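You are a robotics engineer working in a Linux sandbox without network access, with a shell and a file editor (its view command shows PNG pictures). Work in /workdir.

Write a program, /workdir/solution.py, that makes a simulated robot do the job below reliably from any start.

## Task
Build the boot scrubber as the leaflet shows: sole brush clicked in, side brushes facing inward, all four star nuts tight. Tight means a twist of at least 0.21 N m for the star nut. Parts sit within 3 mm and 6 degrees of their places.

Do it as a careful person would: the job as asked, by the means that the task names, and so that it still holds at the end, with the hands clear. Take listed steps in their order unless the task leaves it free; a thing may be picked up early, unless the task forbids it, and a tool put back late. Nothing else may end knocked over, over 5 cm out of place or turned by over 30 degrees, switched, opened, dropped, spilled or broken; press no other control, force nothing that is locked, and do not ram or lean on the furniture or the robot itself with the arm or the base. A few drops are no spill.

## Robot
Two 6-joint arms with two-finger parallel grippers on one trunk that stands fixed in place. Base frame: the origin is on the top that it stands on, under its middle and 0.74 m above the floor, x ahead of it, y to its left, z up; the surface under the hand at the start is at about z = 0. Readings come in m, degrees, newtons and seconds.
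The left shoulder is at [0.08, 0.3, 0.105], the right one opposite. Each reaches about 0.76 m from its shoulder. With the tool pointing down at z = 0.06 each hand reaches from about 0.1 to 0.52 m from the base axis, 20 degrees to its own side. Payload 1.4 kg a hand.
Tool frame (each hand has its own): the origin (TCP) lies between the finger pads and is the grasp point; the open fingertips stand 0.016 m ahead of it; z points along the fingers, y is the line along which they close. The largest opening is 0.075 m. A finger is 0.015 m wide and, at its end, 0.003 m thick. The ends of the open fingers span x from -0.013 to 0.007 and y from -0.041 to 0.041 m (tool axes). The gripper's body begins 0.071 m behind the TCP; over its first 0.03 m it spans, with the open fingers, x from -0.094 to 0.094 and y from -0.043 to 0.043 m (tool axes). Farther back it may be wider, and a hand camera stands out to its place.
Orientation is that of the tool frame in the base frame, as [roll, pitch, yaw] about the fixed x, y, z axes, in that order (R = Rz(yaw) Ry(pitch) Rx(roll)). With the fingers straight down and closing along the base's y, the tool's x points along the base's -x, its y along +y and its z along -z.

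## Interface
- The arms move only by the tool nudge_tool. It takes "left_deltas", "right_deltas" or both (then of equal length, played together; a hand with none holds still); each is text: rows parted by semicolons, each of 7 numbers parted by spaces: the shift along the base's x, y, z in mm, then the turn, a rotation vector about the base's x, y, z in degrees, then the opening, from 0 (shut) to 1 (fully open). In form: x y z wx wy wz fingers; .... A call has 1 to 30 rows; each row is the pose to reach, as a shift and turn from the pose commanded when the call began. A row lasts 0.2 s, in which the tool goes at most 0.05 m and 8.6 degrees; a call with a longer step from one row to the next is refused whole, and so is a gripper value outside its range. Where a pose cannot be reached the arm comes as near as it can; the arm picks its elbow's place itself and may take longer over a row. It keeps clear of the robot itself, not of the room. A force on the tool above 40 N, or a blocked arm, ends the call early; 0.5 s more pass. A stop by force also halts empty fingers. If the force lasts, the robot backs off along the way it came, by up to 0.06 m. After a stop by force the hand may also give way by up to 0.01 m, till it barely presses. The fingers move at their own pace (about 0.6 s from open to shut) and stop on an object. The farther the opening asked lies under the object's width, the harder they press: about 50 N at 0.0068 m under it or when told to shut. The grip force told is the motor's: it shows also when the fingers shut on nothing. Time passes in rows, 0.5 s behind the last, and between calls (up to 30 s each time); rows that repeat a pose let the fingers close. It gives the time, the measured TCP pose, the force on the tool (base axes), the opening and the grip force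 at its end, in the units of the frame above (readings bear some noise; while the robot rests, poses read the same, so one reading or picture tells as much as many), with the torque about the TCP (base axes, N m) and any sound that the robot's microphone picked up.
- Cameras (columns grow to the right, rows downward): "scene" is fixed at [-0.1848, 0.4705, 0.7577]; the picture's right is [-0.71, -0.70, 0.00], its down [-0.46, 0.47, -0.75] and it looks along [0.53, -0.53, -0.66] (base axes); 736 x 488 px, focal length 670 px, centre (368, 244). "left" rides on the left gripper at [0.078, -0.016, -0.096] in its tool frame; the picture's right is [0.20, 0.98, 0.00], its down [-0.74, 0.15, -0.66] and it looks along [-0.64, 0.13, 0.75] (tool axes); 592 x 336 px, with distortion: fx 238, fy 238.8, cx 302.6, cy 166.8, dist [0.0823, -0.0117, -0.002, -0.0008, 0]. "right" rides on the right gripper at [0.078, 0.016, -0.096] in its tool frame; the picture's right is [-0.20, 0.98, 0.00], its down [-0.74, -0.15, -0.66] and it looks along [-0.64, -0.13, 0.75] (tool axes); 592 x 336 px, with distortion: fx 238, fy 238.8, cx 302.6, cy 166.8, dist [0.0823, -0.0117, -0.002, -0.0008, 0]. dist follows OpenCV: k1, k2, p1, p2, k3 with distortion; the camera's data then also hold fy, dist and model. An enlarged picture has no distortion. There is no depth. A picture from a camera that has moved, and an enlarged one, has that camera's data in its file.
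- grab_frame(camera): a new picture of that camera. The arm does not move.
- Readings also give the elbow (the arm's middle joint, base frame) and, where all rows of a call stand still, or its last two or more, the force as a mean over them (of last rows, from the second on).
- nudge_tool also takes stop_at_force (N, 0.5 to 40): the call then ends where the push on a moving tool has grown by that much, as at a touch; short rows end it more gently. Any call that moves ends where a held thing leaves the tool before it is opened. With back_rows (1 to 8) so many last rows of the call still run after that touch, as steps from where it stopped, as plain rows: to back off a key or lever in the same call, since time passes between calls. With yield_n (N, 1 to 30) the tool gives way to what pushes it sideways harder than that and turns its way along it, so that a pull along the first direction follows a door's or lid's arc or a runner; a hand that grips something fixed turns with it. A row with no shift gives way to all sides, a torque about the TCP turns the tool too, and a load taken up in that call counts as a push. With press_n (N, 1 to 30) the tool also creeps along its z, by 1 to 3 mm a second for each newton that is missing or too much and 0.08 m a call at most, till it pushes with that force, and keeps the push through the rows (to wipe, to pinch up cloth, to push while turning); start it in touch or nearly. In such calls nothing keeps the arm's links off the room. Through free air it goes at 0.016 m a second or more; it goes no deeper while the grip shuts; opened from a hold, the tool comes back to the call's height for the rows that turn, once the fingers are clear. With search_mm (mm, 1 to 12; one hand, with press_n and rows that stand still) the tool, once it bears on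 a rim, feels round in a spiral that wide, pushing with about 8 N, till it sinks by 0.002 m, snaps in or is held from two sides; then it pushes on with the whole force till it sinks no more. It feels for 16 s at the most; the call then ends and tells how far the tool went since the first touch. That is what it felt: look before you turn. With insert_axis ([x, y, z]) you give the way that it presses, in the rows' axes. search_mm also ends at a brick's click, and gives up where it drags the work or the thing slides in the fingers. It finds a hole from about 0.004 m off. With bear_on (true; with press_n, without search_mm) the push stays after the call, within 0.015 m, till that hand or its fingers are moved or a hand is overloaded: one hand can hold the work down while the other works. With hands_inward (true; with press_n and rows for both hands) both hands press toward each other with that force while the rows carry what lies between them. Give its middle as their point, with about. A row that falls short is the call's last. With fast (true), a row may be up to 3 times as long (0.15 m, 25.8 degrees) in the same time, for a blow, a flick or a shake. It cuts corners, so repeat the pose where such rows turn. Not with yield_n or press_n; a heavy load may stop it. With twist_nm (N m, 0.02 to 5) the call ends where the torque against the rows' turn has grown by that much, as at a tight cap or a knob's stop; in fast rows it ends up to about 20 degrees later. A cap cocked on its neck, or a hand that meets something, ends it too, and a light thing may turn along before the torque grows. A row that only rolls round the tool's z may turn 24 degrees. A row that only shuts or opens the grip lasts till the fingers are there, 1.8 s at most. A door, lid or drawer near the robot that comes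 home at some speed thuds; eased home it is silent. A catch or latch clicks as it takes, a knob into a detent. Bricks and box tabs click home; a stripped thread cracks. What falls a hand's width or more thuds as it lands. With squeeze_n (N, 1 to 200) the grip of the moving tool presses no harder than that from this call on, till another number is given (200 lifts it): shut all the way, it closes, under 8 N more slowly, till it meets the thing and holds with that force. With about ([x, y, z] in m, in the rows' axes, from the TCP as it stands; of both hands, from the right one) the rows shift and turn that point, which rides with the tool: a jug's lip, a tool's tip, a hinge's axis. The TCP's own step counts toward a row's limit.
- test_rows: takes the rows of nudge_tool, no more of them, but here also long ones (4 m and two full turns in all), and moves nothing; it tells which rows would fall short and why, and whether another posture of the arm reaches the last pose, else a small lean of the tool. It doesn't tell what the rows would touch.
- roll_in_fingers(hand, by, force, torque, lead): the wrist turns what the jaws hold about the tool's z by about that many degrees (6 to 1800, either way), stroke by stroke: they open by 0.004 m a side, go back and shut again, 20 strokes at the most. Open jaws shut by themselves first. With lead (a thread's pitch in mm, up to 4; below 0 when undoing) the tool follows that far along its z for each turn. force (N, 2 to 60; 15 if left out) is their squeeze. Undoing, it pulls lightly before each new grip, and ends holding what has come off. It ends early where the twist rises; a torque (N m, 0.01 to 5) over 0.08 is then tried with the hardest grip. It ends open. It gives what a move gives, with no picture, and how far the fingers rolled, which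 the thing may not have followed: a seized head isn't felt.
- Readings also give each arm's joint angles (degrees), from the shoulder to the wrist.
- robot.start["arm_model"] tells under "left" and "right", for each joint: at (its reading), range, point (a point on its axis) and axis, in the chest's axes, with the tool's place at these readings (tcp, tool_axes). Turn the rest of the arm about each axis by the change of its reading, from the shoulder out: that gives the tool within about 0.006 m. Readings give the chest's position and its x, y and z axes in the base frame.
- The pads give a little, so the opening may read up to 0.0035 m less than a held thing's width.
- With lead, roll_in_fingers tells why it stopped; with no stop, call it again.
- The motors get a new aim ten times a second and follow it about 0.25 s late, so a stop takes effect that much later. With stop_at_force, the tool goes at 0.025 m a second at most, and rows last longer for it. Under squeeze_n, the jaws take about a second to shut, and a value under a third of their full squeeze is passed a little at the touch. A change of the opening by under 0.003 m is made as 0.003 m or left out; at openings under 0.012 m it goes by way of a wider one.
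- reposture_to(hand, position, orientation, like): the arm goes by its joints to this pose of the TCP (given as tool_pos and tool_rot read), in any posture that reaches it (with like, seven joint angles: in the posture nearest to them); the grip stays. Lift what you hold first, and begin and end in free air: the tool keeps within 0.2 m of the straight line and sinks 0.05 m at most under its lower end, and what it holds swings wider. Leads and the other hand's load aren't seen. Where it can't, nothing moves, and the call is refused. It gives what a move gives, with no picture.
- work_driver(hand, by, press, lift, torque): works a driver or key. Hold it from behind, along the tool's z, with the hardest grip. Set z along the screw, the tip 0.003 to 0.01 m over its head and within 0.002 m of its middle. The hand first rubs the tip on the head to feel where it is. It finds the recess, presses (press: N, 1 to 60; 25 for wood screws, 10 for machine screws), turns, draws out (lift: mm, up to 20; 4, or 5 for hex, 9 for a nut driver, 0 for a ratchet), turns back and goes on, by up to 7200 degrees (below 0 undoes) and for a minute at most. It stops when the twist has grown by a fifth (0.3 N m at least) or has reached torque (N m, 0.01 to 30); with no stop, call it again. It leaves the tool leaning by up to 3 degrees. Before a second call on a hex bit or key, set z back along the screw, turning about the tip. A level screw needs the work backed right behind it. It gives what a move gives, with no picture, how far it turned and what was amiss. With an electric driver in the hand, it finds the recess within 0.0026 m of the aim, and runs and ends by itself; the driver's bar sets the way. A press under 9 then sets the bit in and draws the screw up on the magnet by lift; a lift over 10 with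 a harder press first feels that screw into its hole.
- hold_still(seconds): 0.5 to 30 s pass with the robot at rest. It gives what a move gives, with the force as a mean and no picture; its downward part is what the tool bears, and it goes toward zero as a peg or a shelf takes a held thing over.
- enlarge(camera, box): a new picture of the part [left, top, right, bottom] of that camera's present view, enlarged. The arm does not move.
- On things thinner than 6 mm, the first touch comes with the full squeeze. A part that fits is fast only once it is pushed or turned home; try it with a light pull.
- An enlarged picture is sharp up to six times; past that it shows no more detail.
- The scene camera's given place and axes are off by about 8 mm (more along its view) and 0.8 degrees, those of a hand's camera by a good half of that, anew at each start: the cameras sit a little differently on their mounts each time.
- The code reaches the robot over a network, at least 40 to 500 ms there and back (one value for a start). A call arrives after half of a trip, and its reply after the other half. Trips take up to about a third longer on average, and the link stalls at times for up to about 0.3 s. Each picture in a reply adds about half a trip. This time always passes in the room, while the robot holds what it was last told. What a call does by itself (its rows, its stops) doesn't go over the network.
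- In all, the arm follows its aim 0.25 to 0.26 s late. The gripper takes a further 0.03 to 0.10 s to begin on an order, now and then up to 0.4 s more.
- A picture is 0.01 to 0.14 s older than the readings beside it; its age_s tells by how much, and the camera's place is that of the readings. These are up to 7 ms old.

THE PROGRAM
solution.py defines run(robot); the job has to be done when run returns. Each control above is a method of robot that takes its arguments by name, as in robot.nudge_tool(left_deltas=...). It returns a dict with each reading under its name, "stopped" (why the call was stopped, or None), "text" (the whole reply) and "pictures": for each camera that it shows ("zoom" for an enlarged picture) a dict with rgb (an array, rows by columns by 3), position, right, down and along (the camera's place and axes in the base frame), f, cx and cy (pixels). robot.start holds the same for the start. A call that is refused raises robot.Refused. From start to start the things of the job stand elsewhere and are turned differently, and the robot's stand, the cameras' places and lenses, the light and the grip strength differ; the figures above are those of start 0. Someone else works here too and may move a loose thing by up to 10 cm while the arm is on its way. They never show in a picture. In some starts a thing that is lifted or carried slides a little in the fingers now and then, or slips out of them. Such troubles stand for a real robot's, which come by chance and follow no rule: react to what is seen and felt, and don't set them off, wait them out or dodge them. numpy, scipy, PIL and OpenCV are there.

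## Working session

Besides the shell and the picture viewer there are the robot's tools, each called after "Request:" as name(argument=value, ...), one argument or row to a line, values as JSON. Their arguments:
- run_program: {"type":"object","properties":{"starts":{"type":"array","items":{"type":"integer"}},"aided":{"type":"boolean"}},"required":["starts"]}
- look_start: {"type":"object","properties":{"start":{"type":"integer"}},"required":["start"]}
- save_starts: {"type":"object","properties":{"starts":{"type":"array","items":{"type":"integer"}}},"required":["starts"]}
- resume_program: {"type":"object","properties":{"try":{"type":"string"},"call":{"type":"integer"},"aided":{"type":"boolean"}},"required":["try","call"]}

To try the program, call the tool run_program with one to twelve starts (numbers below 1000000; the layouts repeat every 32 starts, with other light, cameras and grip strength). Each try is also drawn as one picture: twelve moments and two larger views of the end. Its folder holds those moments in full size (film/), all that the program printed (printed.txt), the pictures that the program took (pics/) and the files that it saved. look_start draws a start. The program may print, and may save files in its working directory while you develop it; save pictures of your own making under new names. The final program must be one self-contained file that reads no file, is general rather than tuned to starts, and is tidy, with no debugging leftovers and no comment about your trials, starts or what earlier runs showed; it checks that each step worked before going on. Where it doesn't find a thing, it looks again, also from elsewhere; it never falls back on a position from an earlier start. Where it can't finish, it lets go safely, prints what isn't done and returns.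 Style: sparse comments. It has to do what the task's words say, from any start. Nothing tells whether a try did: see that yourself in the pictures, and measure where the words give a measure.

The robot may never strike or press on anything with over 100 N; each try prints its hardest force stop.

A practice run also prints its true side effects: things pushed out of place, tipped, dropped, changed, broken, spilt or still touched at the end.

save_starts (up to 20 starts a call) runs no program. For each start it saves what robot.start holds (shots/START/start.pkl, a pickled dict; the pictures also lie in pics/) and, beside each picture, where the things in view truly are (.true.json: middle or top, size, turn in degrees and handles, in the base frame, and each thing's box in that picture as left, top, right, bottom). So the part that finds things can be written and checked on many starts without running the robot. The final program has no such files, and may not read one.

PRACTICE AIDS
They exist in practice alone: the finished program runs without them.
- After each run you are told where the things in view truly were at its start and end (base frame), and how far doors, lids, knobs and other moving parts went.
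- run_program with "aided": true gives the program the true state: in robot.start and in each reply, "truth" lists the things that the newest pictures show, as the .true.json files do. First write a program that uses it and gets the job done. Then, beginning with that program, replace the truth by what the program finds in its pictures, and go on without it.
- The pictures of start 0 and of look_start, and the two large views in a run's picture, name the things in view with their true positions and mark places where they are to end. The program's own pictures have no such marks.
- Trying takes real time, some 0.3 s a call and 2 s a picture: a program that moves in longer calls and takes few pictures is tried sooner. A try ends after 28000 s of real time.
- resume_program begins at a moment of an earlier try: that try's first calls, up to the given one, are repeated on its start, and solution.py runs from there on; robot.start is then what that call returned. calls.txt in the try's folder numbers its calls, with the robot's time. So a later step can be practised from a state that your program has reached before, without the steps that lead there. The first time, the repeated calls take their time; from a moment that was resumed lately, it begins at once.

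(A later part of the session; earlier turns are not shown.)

```bash
cd /workdir && cat src/c_parts.py src/d_cal.py
```

```text
# ---------------------------------------------------------------- the parts (mm)

PLATE, STUD_TOP, MID_Y, SLOT_Y = 15.0, 115.0, 14.5, -93.5
STUDS = [(a * 96.0, MID_Y + b * 62.0) for a in (-1, 1) for b in (-1, 1)]


def frame_shape():
    s = Shape(4).prism(rounded(124.45, 112.0, 17.7), PLATE - 10.6, PLATE, GREEN, foot=0.5)
    for at in STUDS:
        s.prism(ring(3.9, 24, at), PLATE, STUD_TOP - 1.3, METAL, top=0, foot=0)
        s.prism(ring(2.9, 12, at), STUD_TOP - 1.3, STUD_TOP - 0.3, METAL, side=0, foot=0)
    for a in (-1, 1):
        for b in (-1, 1):
            s.prism(rect(a * 27.6, a * 31, MID_Y + b * 50, MID_Y + b * 80.7), PLATE, PLATE + 4.8, GREEN, .5, .5, .5)
            s.prism(rect(a * 65, a * 80.5, SLOT_Y + b * 3, SLOT_Y + b * 8.9), PLATE, PLATE + 24, GREEN, .6, .6, .6)
        s.prism(rect(-27.6, 27.6, MID_Y + a * 80.7, MID_Y + a * 84.2), PLATE, PLATE + 4.8, GREEN, .5, .5, .5)
        s.prism(rect(a * 80.5, a * 87.8, SLOT_Y - 8.9, SLOT_Y + 8.9), PLATE, PLATE + 24, GREEN, .6, .6, .6)
    return s.done()


def sole_shape():
    s = Shape().prism(rect(-27, 27, -80, 80), 0, 17.5, WOOD)
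    s.prism(rect(-23, 23, -60, 60), 17.5, 46, DARK, 0, 0, 0, shrink=-1.5)
    return s.core(blackness, (-15, 15), range(-50, 51, 20), [38]).done()


def side_shape():
    s = Shape().prism(rect(-26, -2, -88, 88), 0, 44, WOOD).prism(rect(-2, 26, -80, 80), 3, 41, WOOD, 0, 0, 0)
    for y in (-62, 62):
        s.bore((-14, y), 4.8, 44).bore((-14, y), 4.8, 0, -1)
    return s.core(woodiness, [14], range(-65, 66, 13), (12, 32)).done()


def stand_shape(bar):
    s = Shape().prism(rect(-65, 65, -30, 30), 0, 8.5, WOOD)
    if bar:
        s.prism(rect(-80, 80, -2.5, 2.5), 8.5, 53.5, METAL, foot=0)
    for a in (-1, 1):
        for b in (-1, 1):
            s.prism(rect(a * 40, a * 60, b * 3.6, b * 16), 8.5, 24.5, WOOD)
    return s.done()


def nut_shape():
    a = np.arange(56) * 2 * np.pi / 56
    star = ring(13.75 + 1.76 * np.cos(7 * a) + 0.15 * np.cos(14 * a), 56)
    s = Shape(1.5).prism(star, 5.6, 17.5, DARK, side=0.4, foot=0.7, shrink=0.8).prism(ring(8.5, 24), 0, 5.6, DARK, top=0)
    return s.bore((0, 0), 4.25, 17.5).bore((0, 0), 4.25, 0, -1, 1).done()


def board_shape():
    s = Shape(5).prism(rect(-210, 210, -27.5, 27.5), 0, 8.5, WOOD)
    for k in range(8):
        s.prism(ring(3.45, 12, ((k - 3.5) * 50, 0)), 8.5, 19.5, WOOD, 0.5, 0.3, 0)
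    return s.core(woodiness, (-200, -185, 185, 200), (-18, 18), [6]).done()


def leaflet_shape():
    s = Shape(8).solid([[x, y, z] for x in (-210, 210) for y, z in ((0, 0), (193, 0), (134, 265))], 2)
    face = np.array([[-210, 0, 0], [210, 0, 0], [210, 134, 265], [-210, 134, 265]])
    for a, b in zip(face, np.roll(face, -1, 0)):
        s.edge(a, b, unit([0, -265, 134]), np.zeros(3), 0, METAL, 1)
    return s.done()


SHAPES = {
    "frame": frame_shape(),
    "sole brush": sole_shape(),
    "scraper bar": Shape().prism(rect(-80, 80, -2.5, 2.5), 0, 45, METAL).done(),
    "sleeve": Shape(1.5).prism(ring(9.0), 0, 38, METAL).bore((0, 0), 4.4, 38).bore((0, 0), 4.4, 0, -1).done(),
    "side brush": side_shape(),
    "nut": nut_shape(),
    "stand": stand_shape(False),
    "stand and bar": stand_shape(True),
    "board": board_shape(),
    "leaflet": leaflet_shape(),
    "wall": Shape().prism(rect(-1500, 1500, 0, 300), 0, 1500, WOOD, 0, 0, 0).done(),
}


def fixtures(guard=0, side=0):
    """The robot's own mounts and its camera pole, with the room that it keeps round them and round a parked arm."""
    s = Shape().prism(ring(48 + guard / 3, 12), 0, 35 + guard / 3, METAL, 0, 0, 0)
    s.solid([[x + dx, y, z] for x, y in ring(30 + guard * 0.7, 8) for dx, z in ((0, 30), (-160, 543))])
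    for y in (-300, 300):
        s.prism(ring(50 + guard, 12, (60, y)), 0, 150 + guard, METAL, 0, 0, 0)
        s.prism(rect(20, 100, y - 100, y + 100), 0, 8, METAL, 0, 0, 0)
    if side:
        s.solid([[x + 60, y + side * at, z] for x, y in ring(94, 12) for at, z in ((322, 90), (262, 440))])
    return s.done()


def finger_shape(side):
    """One finger in the tool's frame when shut, a little larger than life."""
    cuts = ((18, -14, 7, 4), (-46, -60, 7, 29), (-70, -95, 7, 29))
    return Shape().solid([[x, side * y, z] for z, x0, x1, t in cuts for x in (x0, x1) for y in (0, t)], -1).done()


def finger_outline():
    """The outlines of the open fingers, as their camera sees them."""
    line = np.array([[7.29, 18.87, -42], [7.14, 7.27, -14], [6.84, 4.74, 1], [6.81, 2.1, 15],
                     [4, 0, 13.73], [-3.99, 0, 13.61], [-15.19, -0.14, 1], [-39.08, 1.38, -26]]) + [0, 37.45, 0]
    s = Shape(1.5).solid(np.eye(4)[:, :3])
    for points in (line, line[::-1] * [1, -1, 1]):
        for k in (0, 1, 2, 4, 5, 6):
            s.edge(points[k], points[k + 1], np.array([0.6, 0, -0.8]), np.zeros(3), 0, HOLE, 1)
    return s.done()


def finger_balls():
    balls = []
    for z in (12, 7, 1, -6, -14, -23, -33, -44, -56):
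        r = max(np.interp(-z, [-15, -1, 14, 42, 48], [3, 5, 8, 20, 27]) / 2, 2.5)
        back = np.interp(-z, [-14, -1, 26, 39, 49], [-5, -16, -44, -66, -95])
        balls += [[x, r - 0.5, z, r] for x in np.linspace(back + r, 7 - r, int((7 - back) / (1.6 * r)) + 1)]
    return np.array(balls) / 1000


def filled(low, high):
    """Balls that roughly fill a box."""
    r = min((high - low).min() / 2, 0.009)
    axes = [np.linspace(a + r, b - r, int((b - a - 2 * r) / 0.016) + 2) for a, b in zip(low, high)]
    P = np.unique(np.stack(np.meshgrid(*axes), -1).reshape(-1, 3).round(5), axis=0)
    return np.c_[P, np.full(len(P), r)]


FIXTURES = fixtures()
GUARDED = {"left": fixtures(20, -1), "right": fixtures(20, 1)}
LIMB = Shape().prism(ring(45, 6), -45, 310, METAL, 0, 0, 0).done()
FINGERS = {side: finger_shape(side) for side in (-1, 1)}
FINGER_BALLS, FINGER_OUTLINE = finger_balls(), finger_outline()
PALM = Shape().prism(rect(-95, 8, -60, 60), -190, -60, DARK, 0, 0, 0).done()
PALM_BALLS = np.array([[x, y, -80, 19] for x in (-76, -45, -14) for y in (-36, -12, 12, 36)]
                      + [[-44, 0, z, r] for z, r in ((-112, 34), (-145, 38), (-175, 42))]
                      + [[x, 15, -121 + x * 0.2, 11] for x in (0, 18, 36, 54)] + [[85, 17.5, -104, 25]]) / 1000
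BALLS = {kind: filled(SHAPES[kind].low, SHAPES[kind].high) for kind in ("scraper bar", "sleeve", "side brush", "nut")}
BALLS["sole brush"] = np.vstack([filled(*box) for box in SHAPES["sole brush"].boxes])


class Thing:
    def __init__(self, kind, T):
        self.kind, self.shape, self.T = kind, SHAPES[kind], T
        self.goal, self.seat, self.place = None, None, None
        self.checked, self.turned = False, 0.0

    def middle(self):
        return apply(self.T, self.shape.middle)


def mm(x, y, z, turn=0.0):
    return pose(rz(turn * DEG), np.array([x, y, z]) / 1000)


def grips(heading, leans, best, height, along=0, pad=0):
    """Tool poses on a part, each with a cost; height is that of the lowest fingertip."""
    out = []
    for lean in np.radians(leans):
        z = height + 14.5 * np.cos(lean) + max(7 * np.sin(lean), -7 * np.sin(lean))
        at = rz(heading * DEG) @ [-along - pad * np.sin(lean), 0, z] / 1000
        out.append((pose(tool_down(heading * DEG, lean), at), abs(lean / DEG - best) / 25))
    return out


def turns(n):
    return [pose(rz(2 * np.pi * k / n)) for k in range(n)]


GRIPS = {
    "sole brush": grips(90, range(-20, 41, 10), 10, 3, 21),
    "scraper bar": grips(0, range(-20, 46, 10), 15, 17, 21),
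    "sleeve": grips(0, range(-20, 51, 10), 20, 14),
    "side brush": sum((grips(a, range(-30, 41, 10), 10, 11) for a in (90, -90)), []),
    "nut": grips(0, (-20, -10, 0, 5, 10, 15, 20, 25, 30, 35, 40, 45), 10, 4, 1.5, 10),
}
ALIKE = {"sole brush": turns(2), "scraper bar": turns(2), "sleeve": turns(18), "side brush": turns(1), "nut": turns(14)}
FLIPS = {kind: pose(rx(np.pi), UP * SHAPES[kind].high[2]) for kind in ("scraper bar", "sleeve", "side brush")}
ROUND = ("sleeve", "nut")
WEIGHT = {"sole brush": 1.7, "scraper bar": 2.8, "sleeve": 0.3, "side brush": 1.8, "nut": 0.2}
SEATS = {
    "sole brush": [mm(0, MID_Y, PLATE + 1.3)],
    "scraper bar": [mm(0, SLOT_Y, PLATE)],
    "sleeve": [mm(x, y, PLATE + 0.5) for x, y in STUDS],
    "side brush": [mm(-82, MID_Y, PLATE + 38.8), mm(82, MID_Y, PLATE + 38.8, 180)],
    "nut": [mm(x, y, PLATE + 82.3) for x, y in STUDS],
}
ENTRY = {"sole brush": 0.004, "scraper bar": 0.024, "sleeve": 0.1, "side brush": 0.062, "nut": 0.018}
LIFTS = {"sleeve": (0, 0.015, 0.03), "nut": (0.008,)}


# ---------------------------------------------------------------- calibration

PLAY = np.radians([-0.13, -0.04, 0, -0.03, -0.07, -0.07])
SLOP = np.radians([0.06, 0.04, 0.04, 0.07, 0.07, 0.07])


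def adjoint(T):
    R, (x, y, z) = T[:3, :3], T[:3, 3]
    return np.block([[R, np.array([[0, -z, y], [z, 0, -x], [-y, x, 0]]) @ R], [np.zeros((3, 3)), R]])


def levers(q):
    fore = FORE * np.cos(q[1] + q[2] - np.pi / 2 - FORE_TILT)
    return np.array([0.264 * np.sin(q[1]) + 0.75 * fore, fore])


class Calibration:
    """The errors of the cameras and arms, from sightings of landmarks.

    Each arm has joint offsets (6), a base shift (3), a camera mount error (6), sag (2) and a base tilt (2).
    Each landmark has a place (x, y, yaw), known by its index in x; the frame's is 0.
    """

    SLOT = {"scene": 3, "left": 9, "right": 28}

    def __init__(self, start):
        self.scene = View(start["pictures"]["scene"], 1).T
        self.mount = {h: inv(read_pose(start, h)) @ View(start["pictures"][h], 1).T for h in HANDS}
        arm = np.r_[np.radians([0.8, 0.8, 0.8, 4, 1.5, 4]), [0.011] * 3, 0.0025, 0.0025, 0.006, [0.3 * DEG] * 3,
                    0.012, 0.017, [0.25 * DEG] * 2]
        self.cov = np.diag(np.r_[0.05, 0.05, 0.2, 0.006, 0.006, 0.012, [0.6 * DEG] * 3, arm, arm] ** 2)
        self.x = np.r_[np.zeros(9), np.tile(np.r_[np.zeros(15), 0.017, 0.03, 0, -0.85 * DEG], 2)]
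        self.sightings = []
        self.settle()

    def settle(self):
        """Folds the sightings so far into the prior."""
        self.mean, self.prior, self.sightings = self.x.copy(), np.linalg.inv(self.cov), []

    def new_landmark(self, place):
        self.x = np.r_[self.x, place[:2, 3], yaw_of(place)]
        self.mean = np.r_[self.mean, self.x[-3:]]
        self.cov = block_diag(self.cov, np.diag([0.008, 0.008, 0.03]) ** 2)
        self.prior = block_diag(self.prior, np.diag([2500, 2500, 100]))
        return len(self.x) - 3

    def loosen(self, spread, place=None):
        """Allows for the frame having shifted."""
        if place is not None:
            self.x[:3] = *place[:2, 3], yaw_of(place)
        self.cov[:3, :3] += np.diag([spread, spread, spread * 8]) ** 2
        self.settle()

    def sight_fingers(self, hand, views):
        """Finds how a hand's camera sits, from its pictures of the open fingers."""
        k = slice(self.SLOT[hand] + 9, self.SLOT[hand] + 15)
        A = adjoint(self.mount[hand])
        for view in views:
            view.T, view.hides = self.mount[hand], []
        fit = best_fit([A[:, 2] * d for d in np.arange(-3, 4) * 0.006], views, FINGER_OUTLINE, np.eye(4),
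                       A @ self.cov[k, k] @ A.T, [0.008, 0.005, 0.003, 0.002, 0.001, 0.001, 0.001])
        if fit.support > 0.5:
            self.mount[hand] = inv(fit.T) @ self.mount[hand]
            self.cov[k, k] = np.diag(np.r_[0.0002, 0.0002, 0.0006, [0.08 * DEG] * 3] ** 2)
            self.settle()
        return fit

    def place(self, mark=0):
        return pose(rz(self.x[mark + 2]), [*self.x[mark:mark + 2], 0])

    def errors(self, hand):
        return self.x[self.SLOT[hand]:][:19]

    def true_joints(self, hand, q):
        p = self.errors(hand)
        return q + p[:6] + np.r_[0, p[15:17] * levers(q), 0, 0, 0]

    def base(self, hand):
        p = self.errors(hand)
        R = rx(p[17]) @ ry(p[18])
        return pose(R, BASE[hand] - R @ BASE[hand] + p[6:9])

    def chain(self, hand, q):
        """The true tool pose, joint points and joint axes at these readings."""
        B, (T, points, axes) = self.base(hand), chain(hand, self.true_joints(hand, q))
        return B @ T, apply(B, points), axes @ B[:3, :3].T

    def tool(self, hand, q):
        return self.base(hand) @ fk(hand, self.true_joints(hand, q))

    def joints(self, hand, T):
        """The readings at which the tool truly is at T."""
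        q = ik(hand, inv(self.base(hand)) @ T)
        return None if q is None else 2 * q - self.true_joints(hand, q)

    def eye(self, hand):
        return self.mount[hand] @ twist(self.errors(hand)[9:15])

    def camera(self, name, q=None):
        """A camera's pose, how it moves with the parameters, and its unexplained spread (twists in the room)."""
        J, k = np.zeros((6, len(self.x))), self.SLOT[name]
        if name == "scene":
            C = self.scene @ twist(self.x[3:9])
            J[:, 3:9] = adjoint(C)
            return C, J, np.zeros((6, 6))
        T, points, axes = self.chain(name, q)
        C, joints = T @ self.eye(name), np.c_[np.cross(points, axes), axes].T
        foot = adjoint(pose(None, points[0]))
        J[:, k:k + 19] = np.c_[joints, foot[:, :3], adjoint(C), joints[:, 1:3] * levers(q), foot[:, 3:5]]
        return C, J, joints * SLOP ** 2 @ joints.T

    def expected(self, name, q, mark=0):
        """A landmark's pose in a camera, how it moves with the parameters and its unexplained spread."""
        C, J, slop = self.camera(name, q)
        F = self.place(mark)
        A = adjoint(inv(F))
        J = -A @ J
        J[:2, mark:mark + 2], J[5, mark + 2] = F[:2, :2].T, 1
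        rough = [0.0007] * 3 + [0.012, 0.012, 0.003] if mark else [0.00015] * 3 + [0.0007] * 3
        return inv(C) @ F, J, A @ slop @ A.T + np.diag(rough) ** 2

    def spread(self, name, q, mark=0):
        _, J, noise = self.expected(name, q, mark)
        return J @ self.cov @ J.T + noise

    def add(self, name, q, M, info, mark=0):
        self.sightings.append((name, q, mark, M, np.linalg.inv(info + np.eye(6) * 25)))
        for softness in (400, 100, 25):
            H, g = self.prior.copy(), self.prior @ (self.x - self.mean)
            for name, q, mark, M, cov in self.sightings:
                expected, J, noise = self.expected(name, q, mark)
                r, W = untwist(inv(M) @ expected), np.linalg.inv(cov + noise)
                if softness < 400 or M is not self.sightings[-1][3]:
                    W = W / (1 + r @ W @ r / softness)
                H += J.T @ W @ J
                g += J.T @ W @ r
            self.cov = np.linalg.inv(H)
            self.x = self.x - self.cov @ g
```

```bash
cd /workdir && cat src/e_arm.py src/f_cell.py
```

```text
# ---------------------------------------------------------------- moving an arm

STIFFNESS = np.array([80.0, 80, 80, 10, 10, 10])
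FRICTION = np.radians([0.25, 0.55, 0.45, 0.45, 0.55, 0.3])
SHAKE = np.radians([0.6, 1, -1, 1, 1, 0.7])
OPEN = 0.075


class Failed(Exception):
    """A step did not work out."""


class Arm:
    """One arm. Its q are joint readings, its poses are true poses in the room."""

    def __init__(self, robot, hand, cal, heard):
        self.robot, self.hand, self.cal, self.heard = robot, hand, cal, heard
        self.side = 1 if hand == "left" else -1
        self.held, self.in_hand = None, None
        self.read(robot.start)
        self.resync()
        self.opening = min(self.width, OPEN)

    def read(self, reply):
        self.reply, self.reading = reply, read_pose(reply, self.hand)
        self.q = ik(self.hand, self.reading)
        self.width = reply[self.hand + "_gripper_width"]
        self.force = np.array(reply[self.hand + "_ft_force"])
        self.heard.append(reply.get("heard", ""))
        return reply

    def resync(self):
        """Takes the measured pose for the commanded one."""
        self.aim = self.q.copy()
        self.sent = fk(self.hand, self.aim + self.lean_into(self.aim))

    def tool(self):
        return self.cal.tool(self.hand, self.q)

    def sighted(self):
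        """The readings with the joints' play taken into account."""
        return self.q + PLAY * np.tanh((ik(self.hand, self.sent) - self.lean_into(self.aim) - self.q) / 0.004)

    def aimed(self):
        return self.cal.tool(self.hand, self.aim)

    def joints(self, T):
        q = self.cal.joints(self.hand, T)
        if margin(q) < -1:
            raise Failed("the %s arm can't reach there" % self.hand)
        return q

    def lean_into(self, q, force=(0, 0, 0), torque=(0, 0, 0), at=(0, 0, 0)):
        """How far past q to command, so as to bear the load and exert this force (at a point of the tool)."""
        T, points, axes = chain(self.hand, q)
        moment = np.cross(apply(T, at) - points, force) + torque
        if self.held is not None:
            middle = apply(T @ self.in_hand, self.held.shape.middle)
            moment = moment + np.cross(middle - points, UP * WEIGHT[self.held.kind])
        return (moment * axes).sum(1) / STIFFNESS

    def play(self, aims, extra=0.0, **options):
        """Runs through joint aims, one a row; extra is added to the commands."""
        poses = [self.sent]
        for q, more in zip(aims, np.broadcast_to(extra, (len(aims), 6))):
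            A, B = poses[-1], fk(self.hand, np.clip(q + self.lean_into(q) + more, Q_LOW, Q_HIGH))
            d, a = apart(A, B)
            n = int(max(d / 0.048, a / (8.3 * DEG))) + 1
            poses += [between(A, B, (k + 1) / n) for k in range(n)]
        for k in range(1, len(poses), 30):
            R, p = self.sent[:3, :3], self.sent[:3, 3]
            text = ";".join(" ".join("%.3f" % v for v in [*(T[:3, 3] - p) * 1000, *rotvec(T[:3, :3] @ R.T) / DEG, self.opening / OPEN])
                            for T in poses[k:k + 30])
            try:
                reply = self.read(self.robot.nudge_tool(**{self.hand + "_deltas": text}, **options))
            except self.robot.Refused as why:
                raise Failed(str(why))
            self.sent = poses[k:k + 30][-1]
            trouble = reply["stopped"] or next((key for key in reply if "out of reach" in key), None)
            if trouble:
                self.resync()
                raise Failed(trouble)
        self.aim = np.array(aims[-1])

    def sweep(self, path):
        """Follows straight lines in joint space."""
        step = 0.03 if self.held else 0.04
        aims, q0 = [], self.aim
        for q1 in path:
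            n = 1
            while True:
                leg = q0 + (q1 - q0) * np.linspace(0, 1, n + 1)[:, None]
                poses = [fk(self.hand, q) for q in leg]
                longest = max(max(d / step, a / (7 * DEG)) for d, a in map(apart, poses, poses[1:]))
                if longest <= 1:
                    break
                n = int(n * longest) + 1
            aims += list(leg[1:])
            q0 = q1
        self.play([(self.aim + aims[0]) / 2] + aims + aims[-1:])
        d, a = apart(self.tool(), self.aimed())
        if d > 0.02 or a > 6 * DEG:
            self.resync()
            raise Failed("the %s arm didn't get there" % self.hand)

    def line(self, T, step):
        A = self.aimed()
        d, a = apart(A, T)
        n = int(max(d / step, a / (step * 5))) + 1
        return np.array([self.joints(between(A, T, u)) for u in np.linspace(0, 1, n + 1)[1:]])

    def glide(self, T, step=0.004, **options):
        """Goes straight to T, leading each joint by its friction."""
        aims = self.line(T, step)
        lead = FRICTION * np.tanh((aims[-1] - self.aim) / (0.4 * DEG))
        self.play([*aims, aims[-1], aims[-1]], [lead] * (len(aims) + 1) + [lead * 0.5], **options)

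    def settle(self, T, within=0.0012):
        """Shakes the joints free of their friction, so that the tool comes to rest at T."""
        q = self.joints(T)
        size = np.r_[np.linspace(1.5, 0.4, 12) * (-1) ** np.arange(12), 0]
        for _ in range(3):
            lead = list(self.line(T, 0.012)) if np.abs(q - self.aim).max() > DEG else []
            self.play(lead + [q] * 13, np.r_[np.zeros(len(lead)), size][:, None] * SHAKE)
            d, a = apart(self.tool(), T)
            if np.linalg.norm((self.tool() - T)[:3, 3] * [1, 1, 0.5]) < within and a < 0.5 * DEG:
                return
            trust = 1 if d > 0.003 else 0.5
            self.sent = fk(self.hand, ik(self.hand, self.sent) + trust * (self.q - q))

    def push(self, T, force):
        """Bears down at T with this force."""
        q = self.joints(T)
        self.play([q] * 5, [self.lean_into(q, -UP * max(force - less, 0)) for less in (3, 1.5, 0, 0, 0)])

    def wiggle(self, T, first, last):
        """Feels round T in a level spiral."""
        turn = [r * rz(k * np.pi / 3)[:, 0] for k, r in enumerate(np.linspace(first, last, 18))]
        self.play([self.joints(shifted(T, d)) for d in [*turn, 0]])

    def follow(self, poses, force=0, **options):
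        """Runs through tool poses, one a row, bearing down with this force."""
        aims = np.array([self.joints(T) for T in [*poses, poses[-1]]])
        lead = FRICTION * np.tanh(np.diff([self.aim, *aims], axis=0) / (0.3 * DEG))
        self.play(aims, lead + [self.lean_into(q, -UP * force) for q in aims], **options)

    def screw(self, poses, torque):
        """Turns what is gripped through these poses; gives how far it went and whether the torque stopped it."""
        start, stalled = self.tool(), False
        try:
            self.follow(poses[1:], 2, twist_nm=torque)
        except Failed as why:
            if "twist" not in str(why) and "torque" not in str(why):
                raise
            stalled = True
        return (0.5 - yaw_of(self.tool() @ inv(start))) % (2 * np.pi) - 0.5, stalled

    def unwind(self, poses):
        """Goes back to the first of these poses, by way of the others."""
        here = int(np.argmin([apart(self.aimed(), T)[1] for T in poses]))
        self.follow(poses[here::-1])

    def grip(self, opening, **options):
        self.opening = float(np.clip(opening, 0, OPEN))
        self.read(self.robot.nudge_tool(**{self.hand + "_deltas": "0 0 0 0 0 0 %.3f" % (self.opening / OPEN)}, **options))

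    def hand_balls(self, opening):
        finger = FINGER_BALLS + [0, opening / 2, 0, 0]
        return np.vstack([finger, finger * [1, -1, 1, 1], PALM_BALLS * [1, -self.side, 1, 1]])

    def balls(self, q, opening=None, held=True):
        """Balls (middles, radii) that cover the arm and what it holds."""
        T, points, _ = self.cal.chain(self.hand, q)
        local = [self.hand_balls(self.width if opening is None else opening)]
        if held and self.held is not None:
            own = BALLS[self.held.kind]
            local.append(np.c_[apply(self.in_hand, own[:, :3]), own[:, 3]])
        local = np.vstack(local)
        u = np.linspace(0, 1, 6)[:, None]
        links = np.vstack([points[3] + (points[2] - points[3]) * u, points[2] + (points[1] - points[2]) * u[1:4]])
        return np.vstack([apply(T, local[:, :3]), links]), np.r_[local[:, 3], [0.045] * 9]

    def shapes(self, q, width):
        """The arm's solids with their poses."""
        T, points, _ = self.cal.chain(self.hand, q)
        out = [(PALM, T)] + [(FINGERS[s], T @ pose(None, [0, s * width / 2, 0])) for s in (-1, 1)]
        for a, b in (points[1:3], points[2:4]):
            out.append((LIMB, pose(rz(np.arctan2(*(b - a)[1::-1])) @ ry(np.arccos(unit(b - a)[2])), a)))
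        return out


# ---------------------------------------------------------------- the work cell

LEVERS = np.array([0.5, 0.45, 0.4, 0.25, 0.2, 0.1])


class Cell:
    """What is known of the room, with looking and free moves."""

    def __init__(self, robot):
        self.robot = robot
        self.cal = Calibration(robot.start)
        self.heard = []
        self.arms = {h: Arm(robot, h, self.cal, self.heard) for h in HANDS}
        self.gains = {name: grey_balance(pic["rgb"]) for name, pic in robot.start["pictures"].items()}
        self.lens = {name: View(pic, self.gains[name]) for name, pic in robot.start["pictures"].items()}
        self.frame, self.things = Thing("frame", np.eye(4)), []
        self.rng = np.random.default_rng(1)
        self.leash = 0.33
        self.views, self.mishaps, self.stops, self.acting = [], [], [], None

    def other(self, arm):
        return self.arms[HANDS[arm.hand == "left"]]

    def standing(self, skip=()):
        held = [arm.held for arm in self.arms.values()]
        return [t for t in [self.frame] + self.things if t not in held and t not in skip]

    def solids(self, skip=()):
        return [(t.shape, t.T) for t in self.standing(skip)]

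    def clearance(self, arm, q, opening=None, held=True, skip=(), more=(), within=0.02):
        P, r = arm.balls(q, opening, held)
        outward = np.linalg.norm(P[:, :2] - BASE[arm.hand][:2], axis=1) + r
        least = min((P[:, 2] - r + 0.006 * (r < 0.003)).min(), GUARDED[arm.hand].gap(P[:-3], r[:-3], within), self.leash + within - outward.max())
        low, high = (P - r[:, None]).min(0) - within, (P + r[:, None]).max(0) + within
        for t in [*self.standing(skip), *more]:
            middle = t.middle()
            if np.linalg.norm(middle - np.clip(middle, low, high)) < np.linalg.norm(t.shape.high - t.shape.middle):
                least = min(least, t.shape.gap(apply(inv(t.T), P), r, within))
        return least

    def arm_gap(self, arm, q):
        other = self.other(arm)
        (P, r), (Q, s) = arm.balls(q), other.balls(other.aim)
        P, r, Q, s = P[r > 0.009], r[r > 0.009], Q[s > 0.009], s[s > 0.009]
        return (np.linalg.norm(P[:, None] - Q, axis=2) - r[:, None] - s).min() - 0.03

    def hub(self, arm, heading, roll, radius=0.3, height=0.21):
        """Joints for a drawn-in pose above everything on the table."""
        p = BASE[arm.hand] * [1, 1, 0] + rz(heading) @ [radius, 0, height]
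        q = ik(arm.hand, pose(tool_down(heading, (0.3 + 2 * (height - 0.15) + max(radius - 0.35, 0) * 1.5)), p))
        return np.r_[q[:5], roll]

    def raised(self, arm, q, by):
        T = shifted(arm.cal.tool(arm.hand, q), UP * by)
        for lean in (0, 0.15, 0.3, 0.45, 0.6):
            up = arm.cal.joints(arm.hand, pose(rz(q[0]) @ ry(-lean) @ rz(-q[0]) @ T[:3, :3], T[:3, 3]))
            if margin(up) > 1:
                return up
        return q

    def route(self, arm, goal, room):
        ends = [(fk(arm.hand, q), min(self.clearance(arm, q, within=room), self.arm_gap(arm, q))) for q in (arm.aim, goal)]
        known = {}

        def free(a, b):
            key = (a.tobytes(), b.tobytes())
            if key not in known:
                n = int(np.abs(b - a) @ LEVERS / 0.02) + 2
                known[key] = all(clear(a + (b - a) * u) for u in self.rng.permutation(n)[:, None] / n + 1 / n)
            return known[key]

        def clear(q):
            T = fk(arm.hand, q)
            need = min(room, *(gap - 0.002 + 0.12 * apart(T, E)[0] for E, gap in ends))
            if any(np.abs(q - stop) @ LEVERS < 2.5 * need for who, stop in self.stops if who is arm):
                return False
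            return self.clearance(arm, q, within=room) >= need and self.arm_gap(arm, q) >= need

        def vias(q):
            return [q] + [self.raised(arm, q, by) for by in (0.04, 0.08, 0.14)]

        paths = [[a, b, goal] for a in vias(arm.aim) for b in vias(goal)]
        for size in ((0.38, 0.2), (0.3, 0.21), (0.24, 0.22), (0.28, 0.3)):
            hubs = [self.hub(arm, q[0], q[5], *size) for q in (arm.aim, goal)]
            paths += [[a, *hubs, b, goal] for a in vias(arm.aim) for b in vias(goal)]
        paths.sort(key=lambda path: np.abs(np.diff([arm.aim] + path, axis=0)).max(1).sum())
        for path in paths:
            legs = [(a, b) for a, b in zip([arm.aim] + path, path) if np.abs(a - b).max() > 1e-9]
            if all(free(a, b) for a, b in legs):
                return [b for _, b in legs]
        return None

    def travel(self, arm, goal, room=0.018):
        """Moves through free air to joints or to a tool pose."""
        goal = arm.joints(goal) if goal.ndim == 2 else goal
        path = self.route(arm, goal, room)
        if path is None and not self.parked(self.other(arm)):
            self.park(self.other(arm))
            path = self.route(arm, goal, room)
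        if path is None:
            path = self.route(arm, goal, room / 3)
        if path is None:
            raise Failed("no free way for the %s arm" % arm.hand)
        self.take(arm, path)

    def take(self, arm, path):
        """Follows a route; a place where that ends early is kept clear of from then on."""
        try:
            if path:
                arm.sweep(path)
        except Failed:
            self.stops.append((arm, arm.q))
            self.get_clear(arm)
            raise

    def get_clear(self, arm, first=()):
        """Moves a hand a few centimetres: to one of the first poses, or else where it has most room."""
        def room(T):
            qs = [self.cal.joints(arm.hand, between(arm.aimed(), T, u)) for u in (0.3, 0.6, 1)]
            if min(map(margin, qs)) < 0:
                return -np.inf
            return sum(min(self.clearance(arm, q, within=0.06), self.arm_gap(arm, q)) for q in qs)

        others = [shifted(arm.aimed(), 0.04 * unit([*xy, z])) for xy in ring(1, 8) for z in (0, 1)] + [shifted(arm.aimed(), UP * 0.04)]
        for T in [*first, *sorted(others, key=room)[:-6:-1]]:
            with suppress(Failed):
                return arm.glide(T, 0.008)

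    def rest(self, arm):
        return self.hub(arm, arm.side * 1.4, 0, 0.27, 0.22)

    def parked(self, arm):
        return np.abs(arm.aim - self.rest(arm)).max() < 0.02

    def park(self, arm):
        for _ in range(3):
            path = self.route(arm, self.rest(arm), 0.018) or self.route(arm, self.rest(arm), 0.006)
            if path is None and not self.parked(arm):
                self.get_clear(arm)
                continue
            with suppress(Failed):
                return self.take(arm, path)

    def look(self, name, points=None, box=None):
        """A picture with the calibrated pose; enlarged to a box, or so as to show the given points."""
        arm, lens = self.arms.get(name), self.lens[name]
        if points is not None:
            lens.T = self.cal.camera(name, arm and arm.q)[0]
            uv = np.clip(lens.project(points), 0, lens.size)
            size = np.clip(max(np.ptp(uv, axis=0) / lens.size), 1 / 6, 1) * lens.size
            low = np.clip((uv.min(0) + uv.max(0) - size) / 2, 0, lens.size - size)
            box = *low, *(low + size)
        if box is None:
            reply = self.robot.grab_frame(camera=name)
        else:
            reply = self.robot.enlarge(camera=name, box=[int(v) for v in box])
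        self.heard.append(reply.get("heard", ""))
        view = View(next(iter(reply["pictures"].values())), self.gains[name])
        view.name, view.q = name, arm and arm.sighted()
        view.arms = {h: (a.q, a.width) for h, a in self.arms.items()}
        self.place_view(view)
        self.expose(view)
        return view

    def expose(self, view):
        """Scales a picture so that the bare table always looks equally bright."""
        uv = np.stack(np.meshgrid(*[np.linspace(5, n - 6, 24) for n in view.size]), -1).reshape(-1, 2)
        P, colour = view.on_plane(uv, 0), sample(view.rgb, uv) * view.gains
        bare = (np.ptp(colour, axis=1) < 0.12 * colour.mean(1)) & (colour.mean(1) > 70) & (np.abs(P[:, :2] - [0.35, 0]) < [0.35, 0.6]).all(1)
        bare[bare] = ~hidden(view, P[bare], view.hides + self.solids())
        if bare.sum() > 20:
            view.gains = view.gains * np.float32(160 / np.median(colour[bare]))

    def place_view(self, view):
        view.T = self.cal.camera(view.name, view.q)[0]
        view.hides = [(FIXTURES, np.eye(4))] + [s for h, state in view.arms.items() for s in self.arms[h].shapes(*state)]
        if view.name in HANDS:
            view.tool = self.cal.tool(view.name, view.q)

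    def in_the_way(self, but):
        held = [(arm.held.shape, arm.tool() @ arm.in_hand) for arm in self.arms.values() if arm.held not in (None, *but)]
        return held + [(t.shape, t.T) for t in self.standing(but) if t.kind != "wall"]

    def outline(self, thing):
        """A thing's shape and what lies before it; the frame comes with the parts that are fixed on it."""
        fixed = [t for t in self.things if t.checked and t.kind != "nut"] if thing is self.frame else []
        parts = [(thing.shape, np.eye(4), 1)] + [(t.shape, t.place, 0.5 * (t.kind != "sleeve")) for t in fixed]
        return joined(parts), self.in_the_way([thing, *fixed])

    def sight_landmark(self, view, thing, mark, need):
        """Fits a landmark in a view and learns from it; gives its pose as this view has it, or None."""
        shape, hides = self.outline(thing)
        cov = self.cal.spread(view.name, view.q, mark)
        sd = np.sqrt(np.diag(cov))
        start = np.clip(2.5 * (sd[:3].max() + 0.12 * sd[3:].max()), 0.004, 0.035)
        reaches = [r for r in (0.035, 0.025, 0.018, 0.012, 0.008, 0.005, 0.003) if r < start * 1.3] + [0.002, 0.001, 0.001]
        args = [view], shape, self.cal.place(mark), cov, reaches, hides
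        fit = Fit(*args)
        if fit.support < 0.55 and start > 0.004 and fit.count > 100:
            size, axes = np.linalg.eigh(cov[:3, :3])
            steps = cov[:, :3] @ axes[:, 1:] / np.sqrt(size[1:])
            fit = max(fit, best_fit(np.vstack([ring(1.2, 6), ring(2.4, 8)]) @ steps.T, *args), key=lambda f: f.support)
        if fit.support < need:
            return None
        M = inv(view.T) @ fit.T
        measured = fit.T @ twist(np.linalg.solve(fit.info + 25 * np.eye(6), np.linalg.solve(cov, fit.x)))
        self.cal.add(view.name, view.q, inv(view.T) @ measured, fit.info, mark)
        thing.T = self.cal.place(mark)
        self.place_view(view)
        return view.T @ M

    def sight_frame(self, view, need=0.45):
        seen = self.sight_landmark(view, self.frame, 0, need)
        self.place_frame()
        return seen

    def place_frame(self):
        self.frame.T = self.cal.place()
        for thing in self.things:
            if thing.seat is not None:
                thing.T = self.frame.T @ thing.place

    def sight_fingers(self, arm):
        return self.cal.sight_fingers(arm.hand, [View(self.robot.start["pictures"][arm.hand], self.gains[arm.hand]), self.look(arm.hand)])

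    def viewpoints(self, arm, count, headings, good=lambda C: True):
        """Random joint poses above everything on the table, with their camera poses."""
        out = []
        for _ in range(8000):
            draw = self.rng.uniform
            q = self.hub(arm, draw(*headings), draw(-1.8, 1.8), draw(0.18, min(self.leash - 0.05, 0.48)), draw(0.17, 0.24))
            q[3:5] += draw(-0.4, 0.4), draw(-0.6, 0.6)
            if margin(q) < 3:
                continue
            T = self.cal.tool(arm.hand, q)
            C = T @ self.cal.eye(arm.hand)
            if T[2, 3] > 0.17 and good(C) and self.clearance(arm, q, within=0.04) > 0.035 and self.arm_gap(arm, q) > 0.03:
                out.append((q, C))
                if len(out) == count:
                    break
        return out

    def calibrate(self, arm, wanted):
        """Shows the frame to a hand's camera from the poses that tell most about the arm."""
        middle = apply(self.frame.T, [0, 0, 0.02])

        def shows(C):
            x, y, z = apply(inv(C), middle)
            return z > 0.15 and abs(x / z) < 0.5 and -0.45 < y / z < -0.1

        def gain(q):
            M, J, noise = self.cal.expected(arm.hand, q)
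            blur = np.diag([0.001] * 3 + [0.006] * 3) ** 2 * np.linalg.norm(M[:3, 3]) ** 2 + noise
            return np.linalg.slogdet(np.eye(6) + np.linalg.solve(blur, J @ self.cal.cov @ J.T))[1] - 0.8 * np.abs(q - arm.aim).max()

        heading = bearing(arm.hand, middle)
        poses, good = [q for q, _ in self.viewpoints(arm, 60, (heading - 0.7, heading + 0.7), shows)], 0
        for _ in range(min(wanted + 4, len(poses))):
            if good < wanted and self.visit(arm, poses.pop(int(np.argmax([gain(q) for q in poses])))):
                view = self.views[-1]
                corners = apply(self.frame.T, self.frame.shape.corners)
                if good and max(np.ptp(view.project(corners), axis=0) / view.size) < 0.6:
                    view = self.look(arm.hand, np.vstack([corners + 0.012, corners - 0.012]))
                good += self.sight_frame(view) is not None
        return good

    def visit(self, arm, q):
        """Goes there and keeps a picture."""
        try:
            self.travel(arm, q, 0.03)
        except Failed:
            return False
        self.views.append(self.look(arm.hand))
        return True
```

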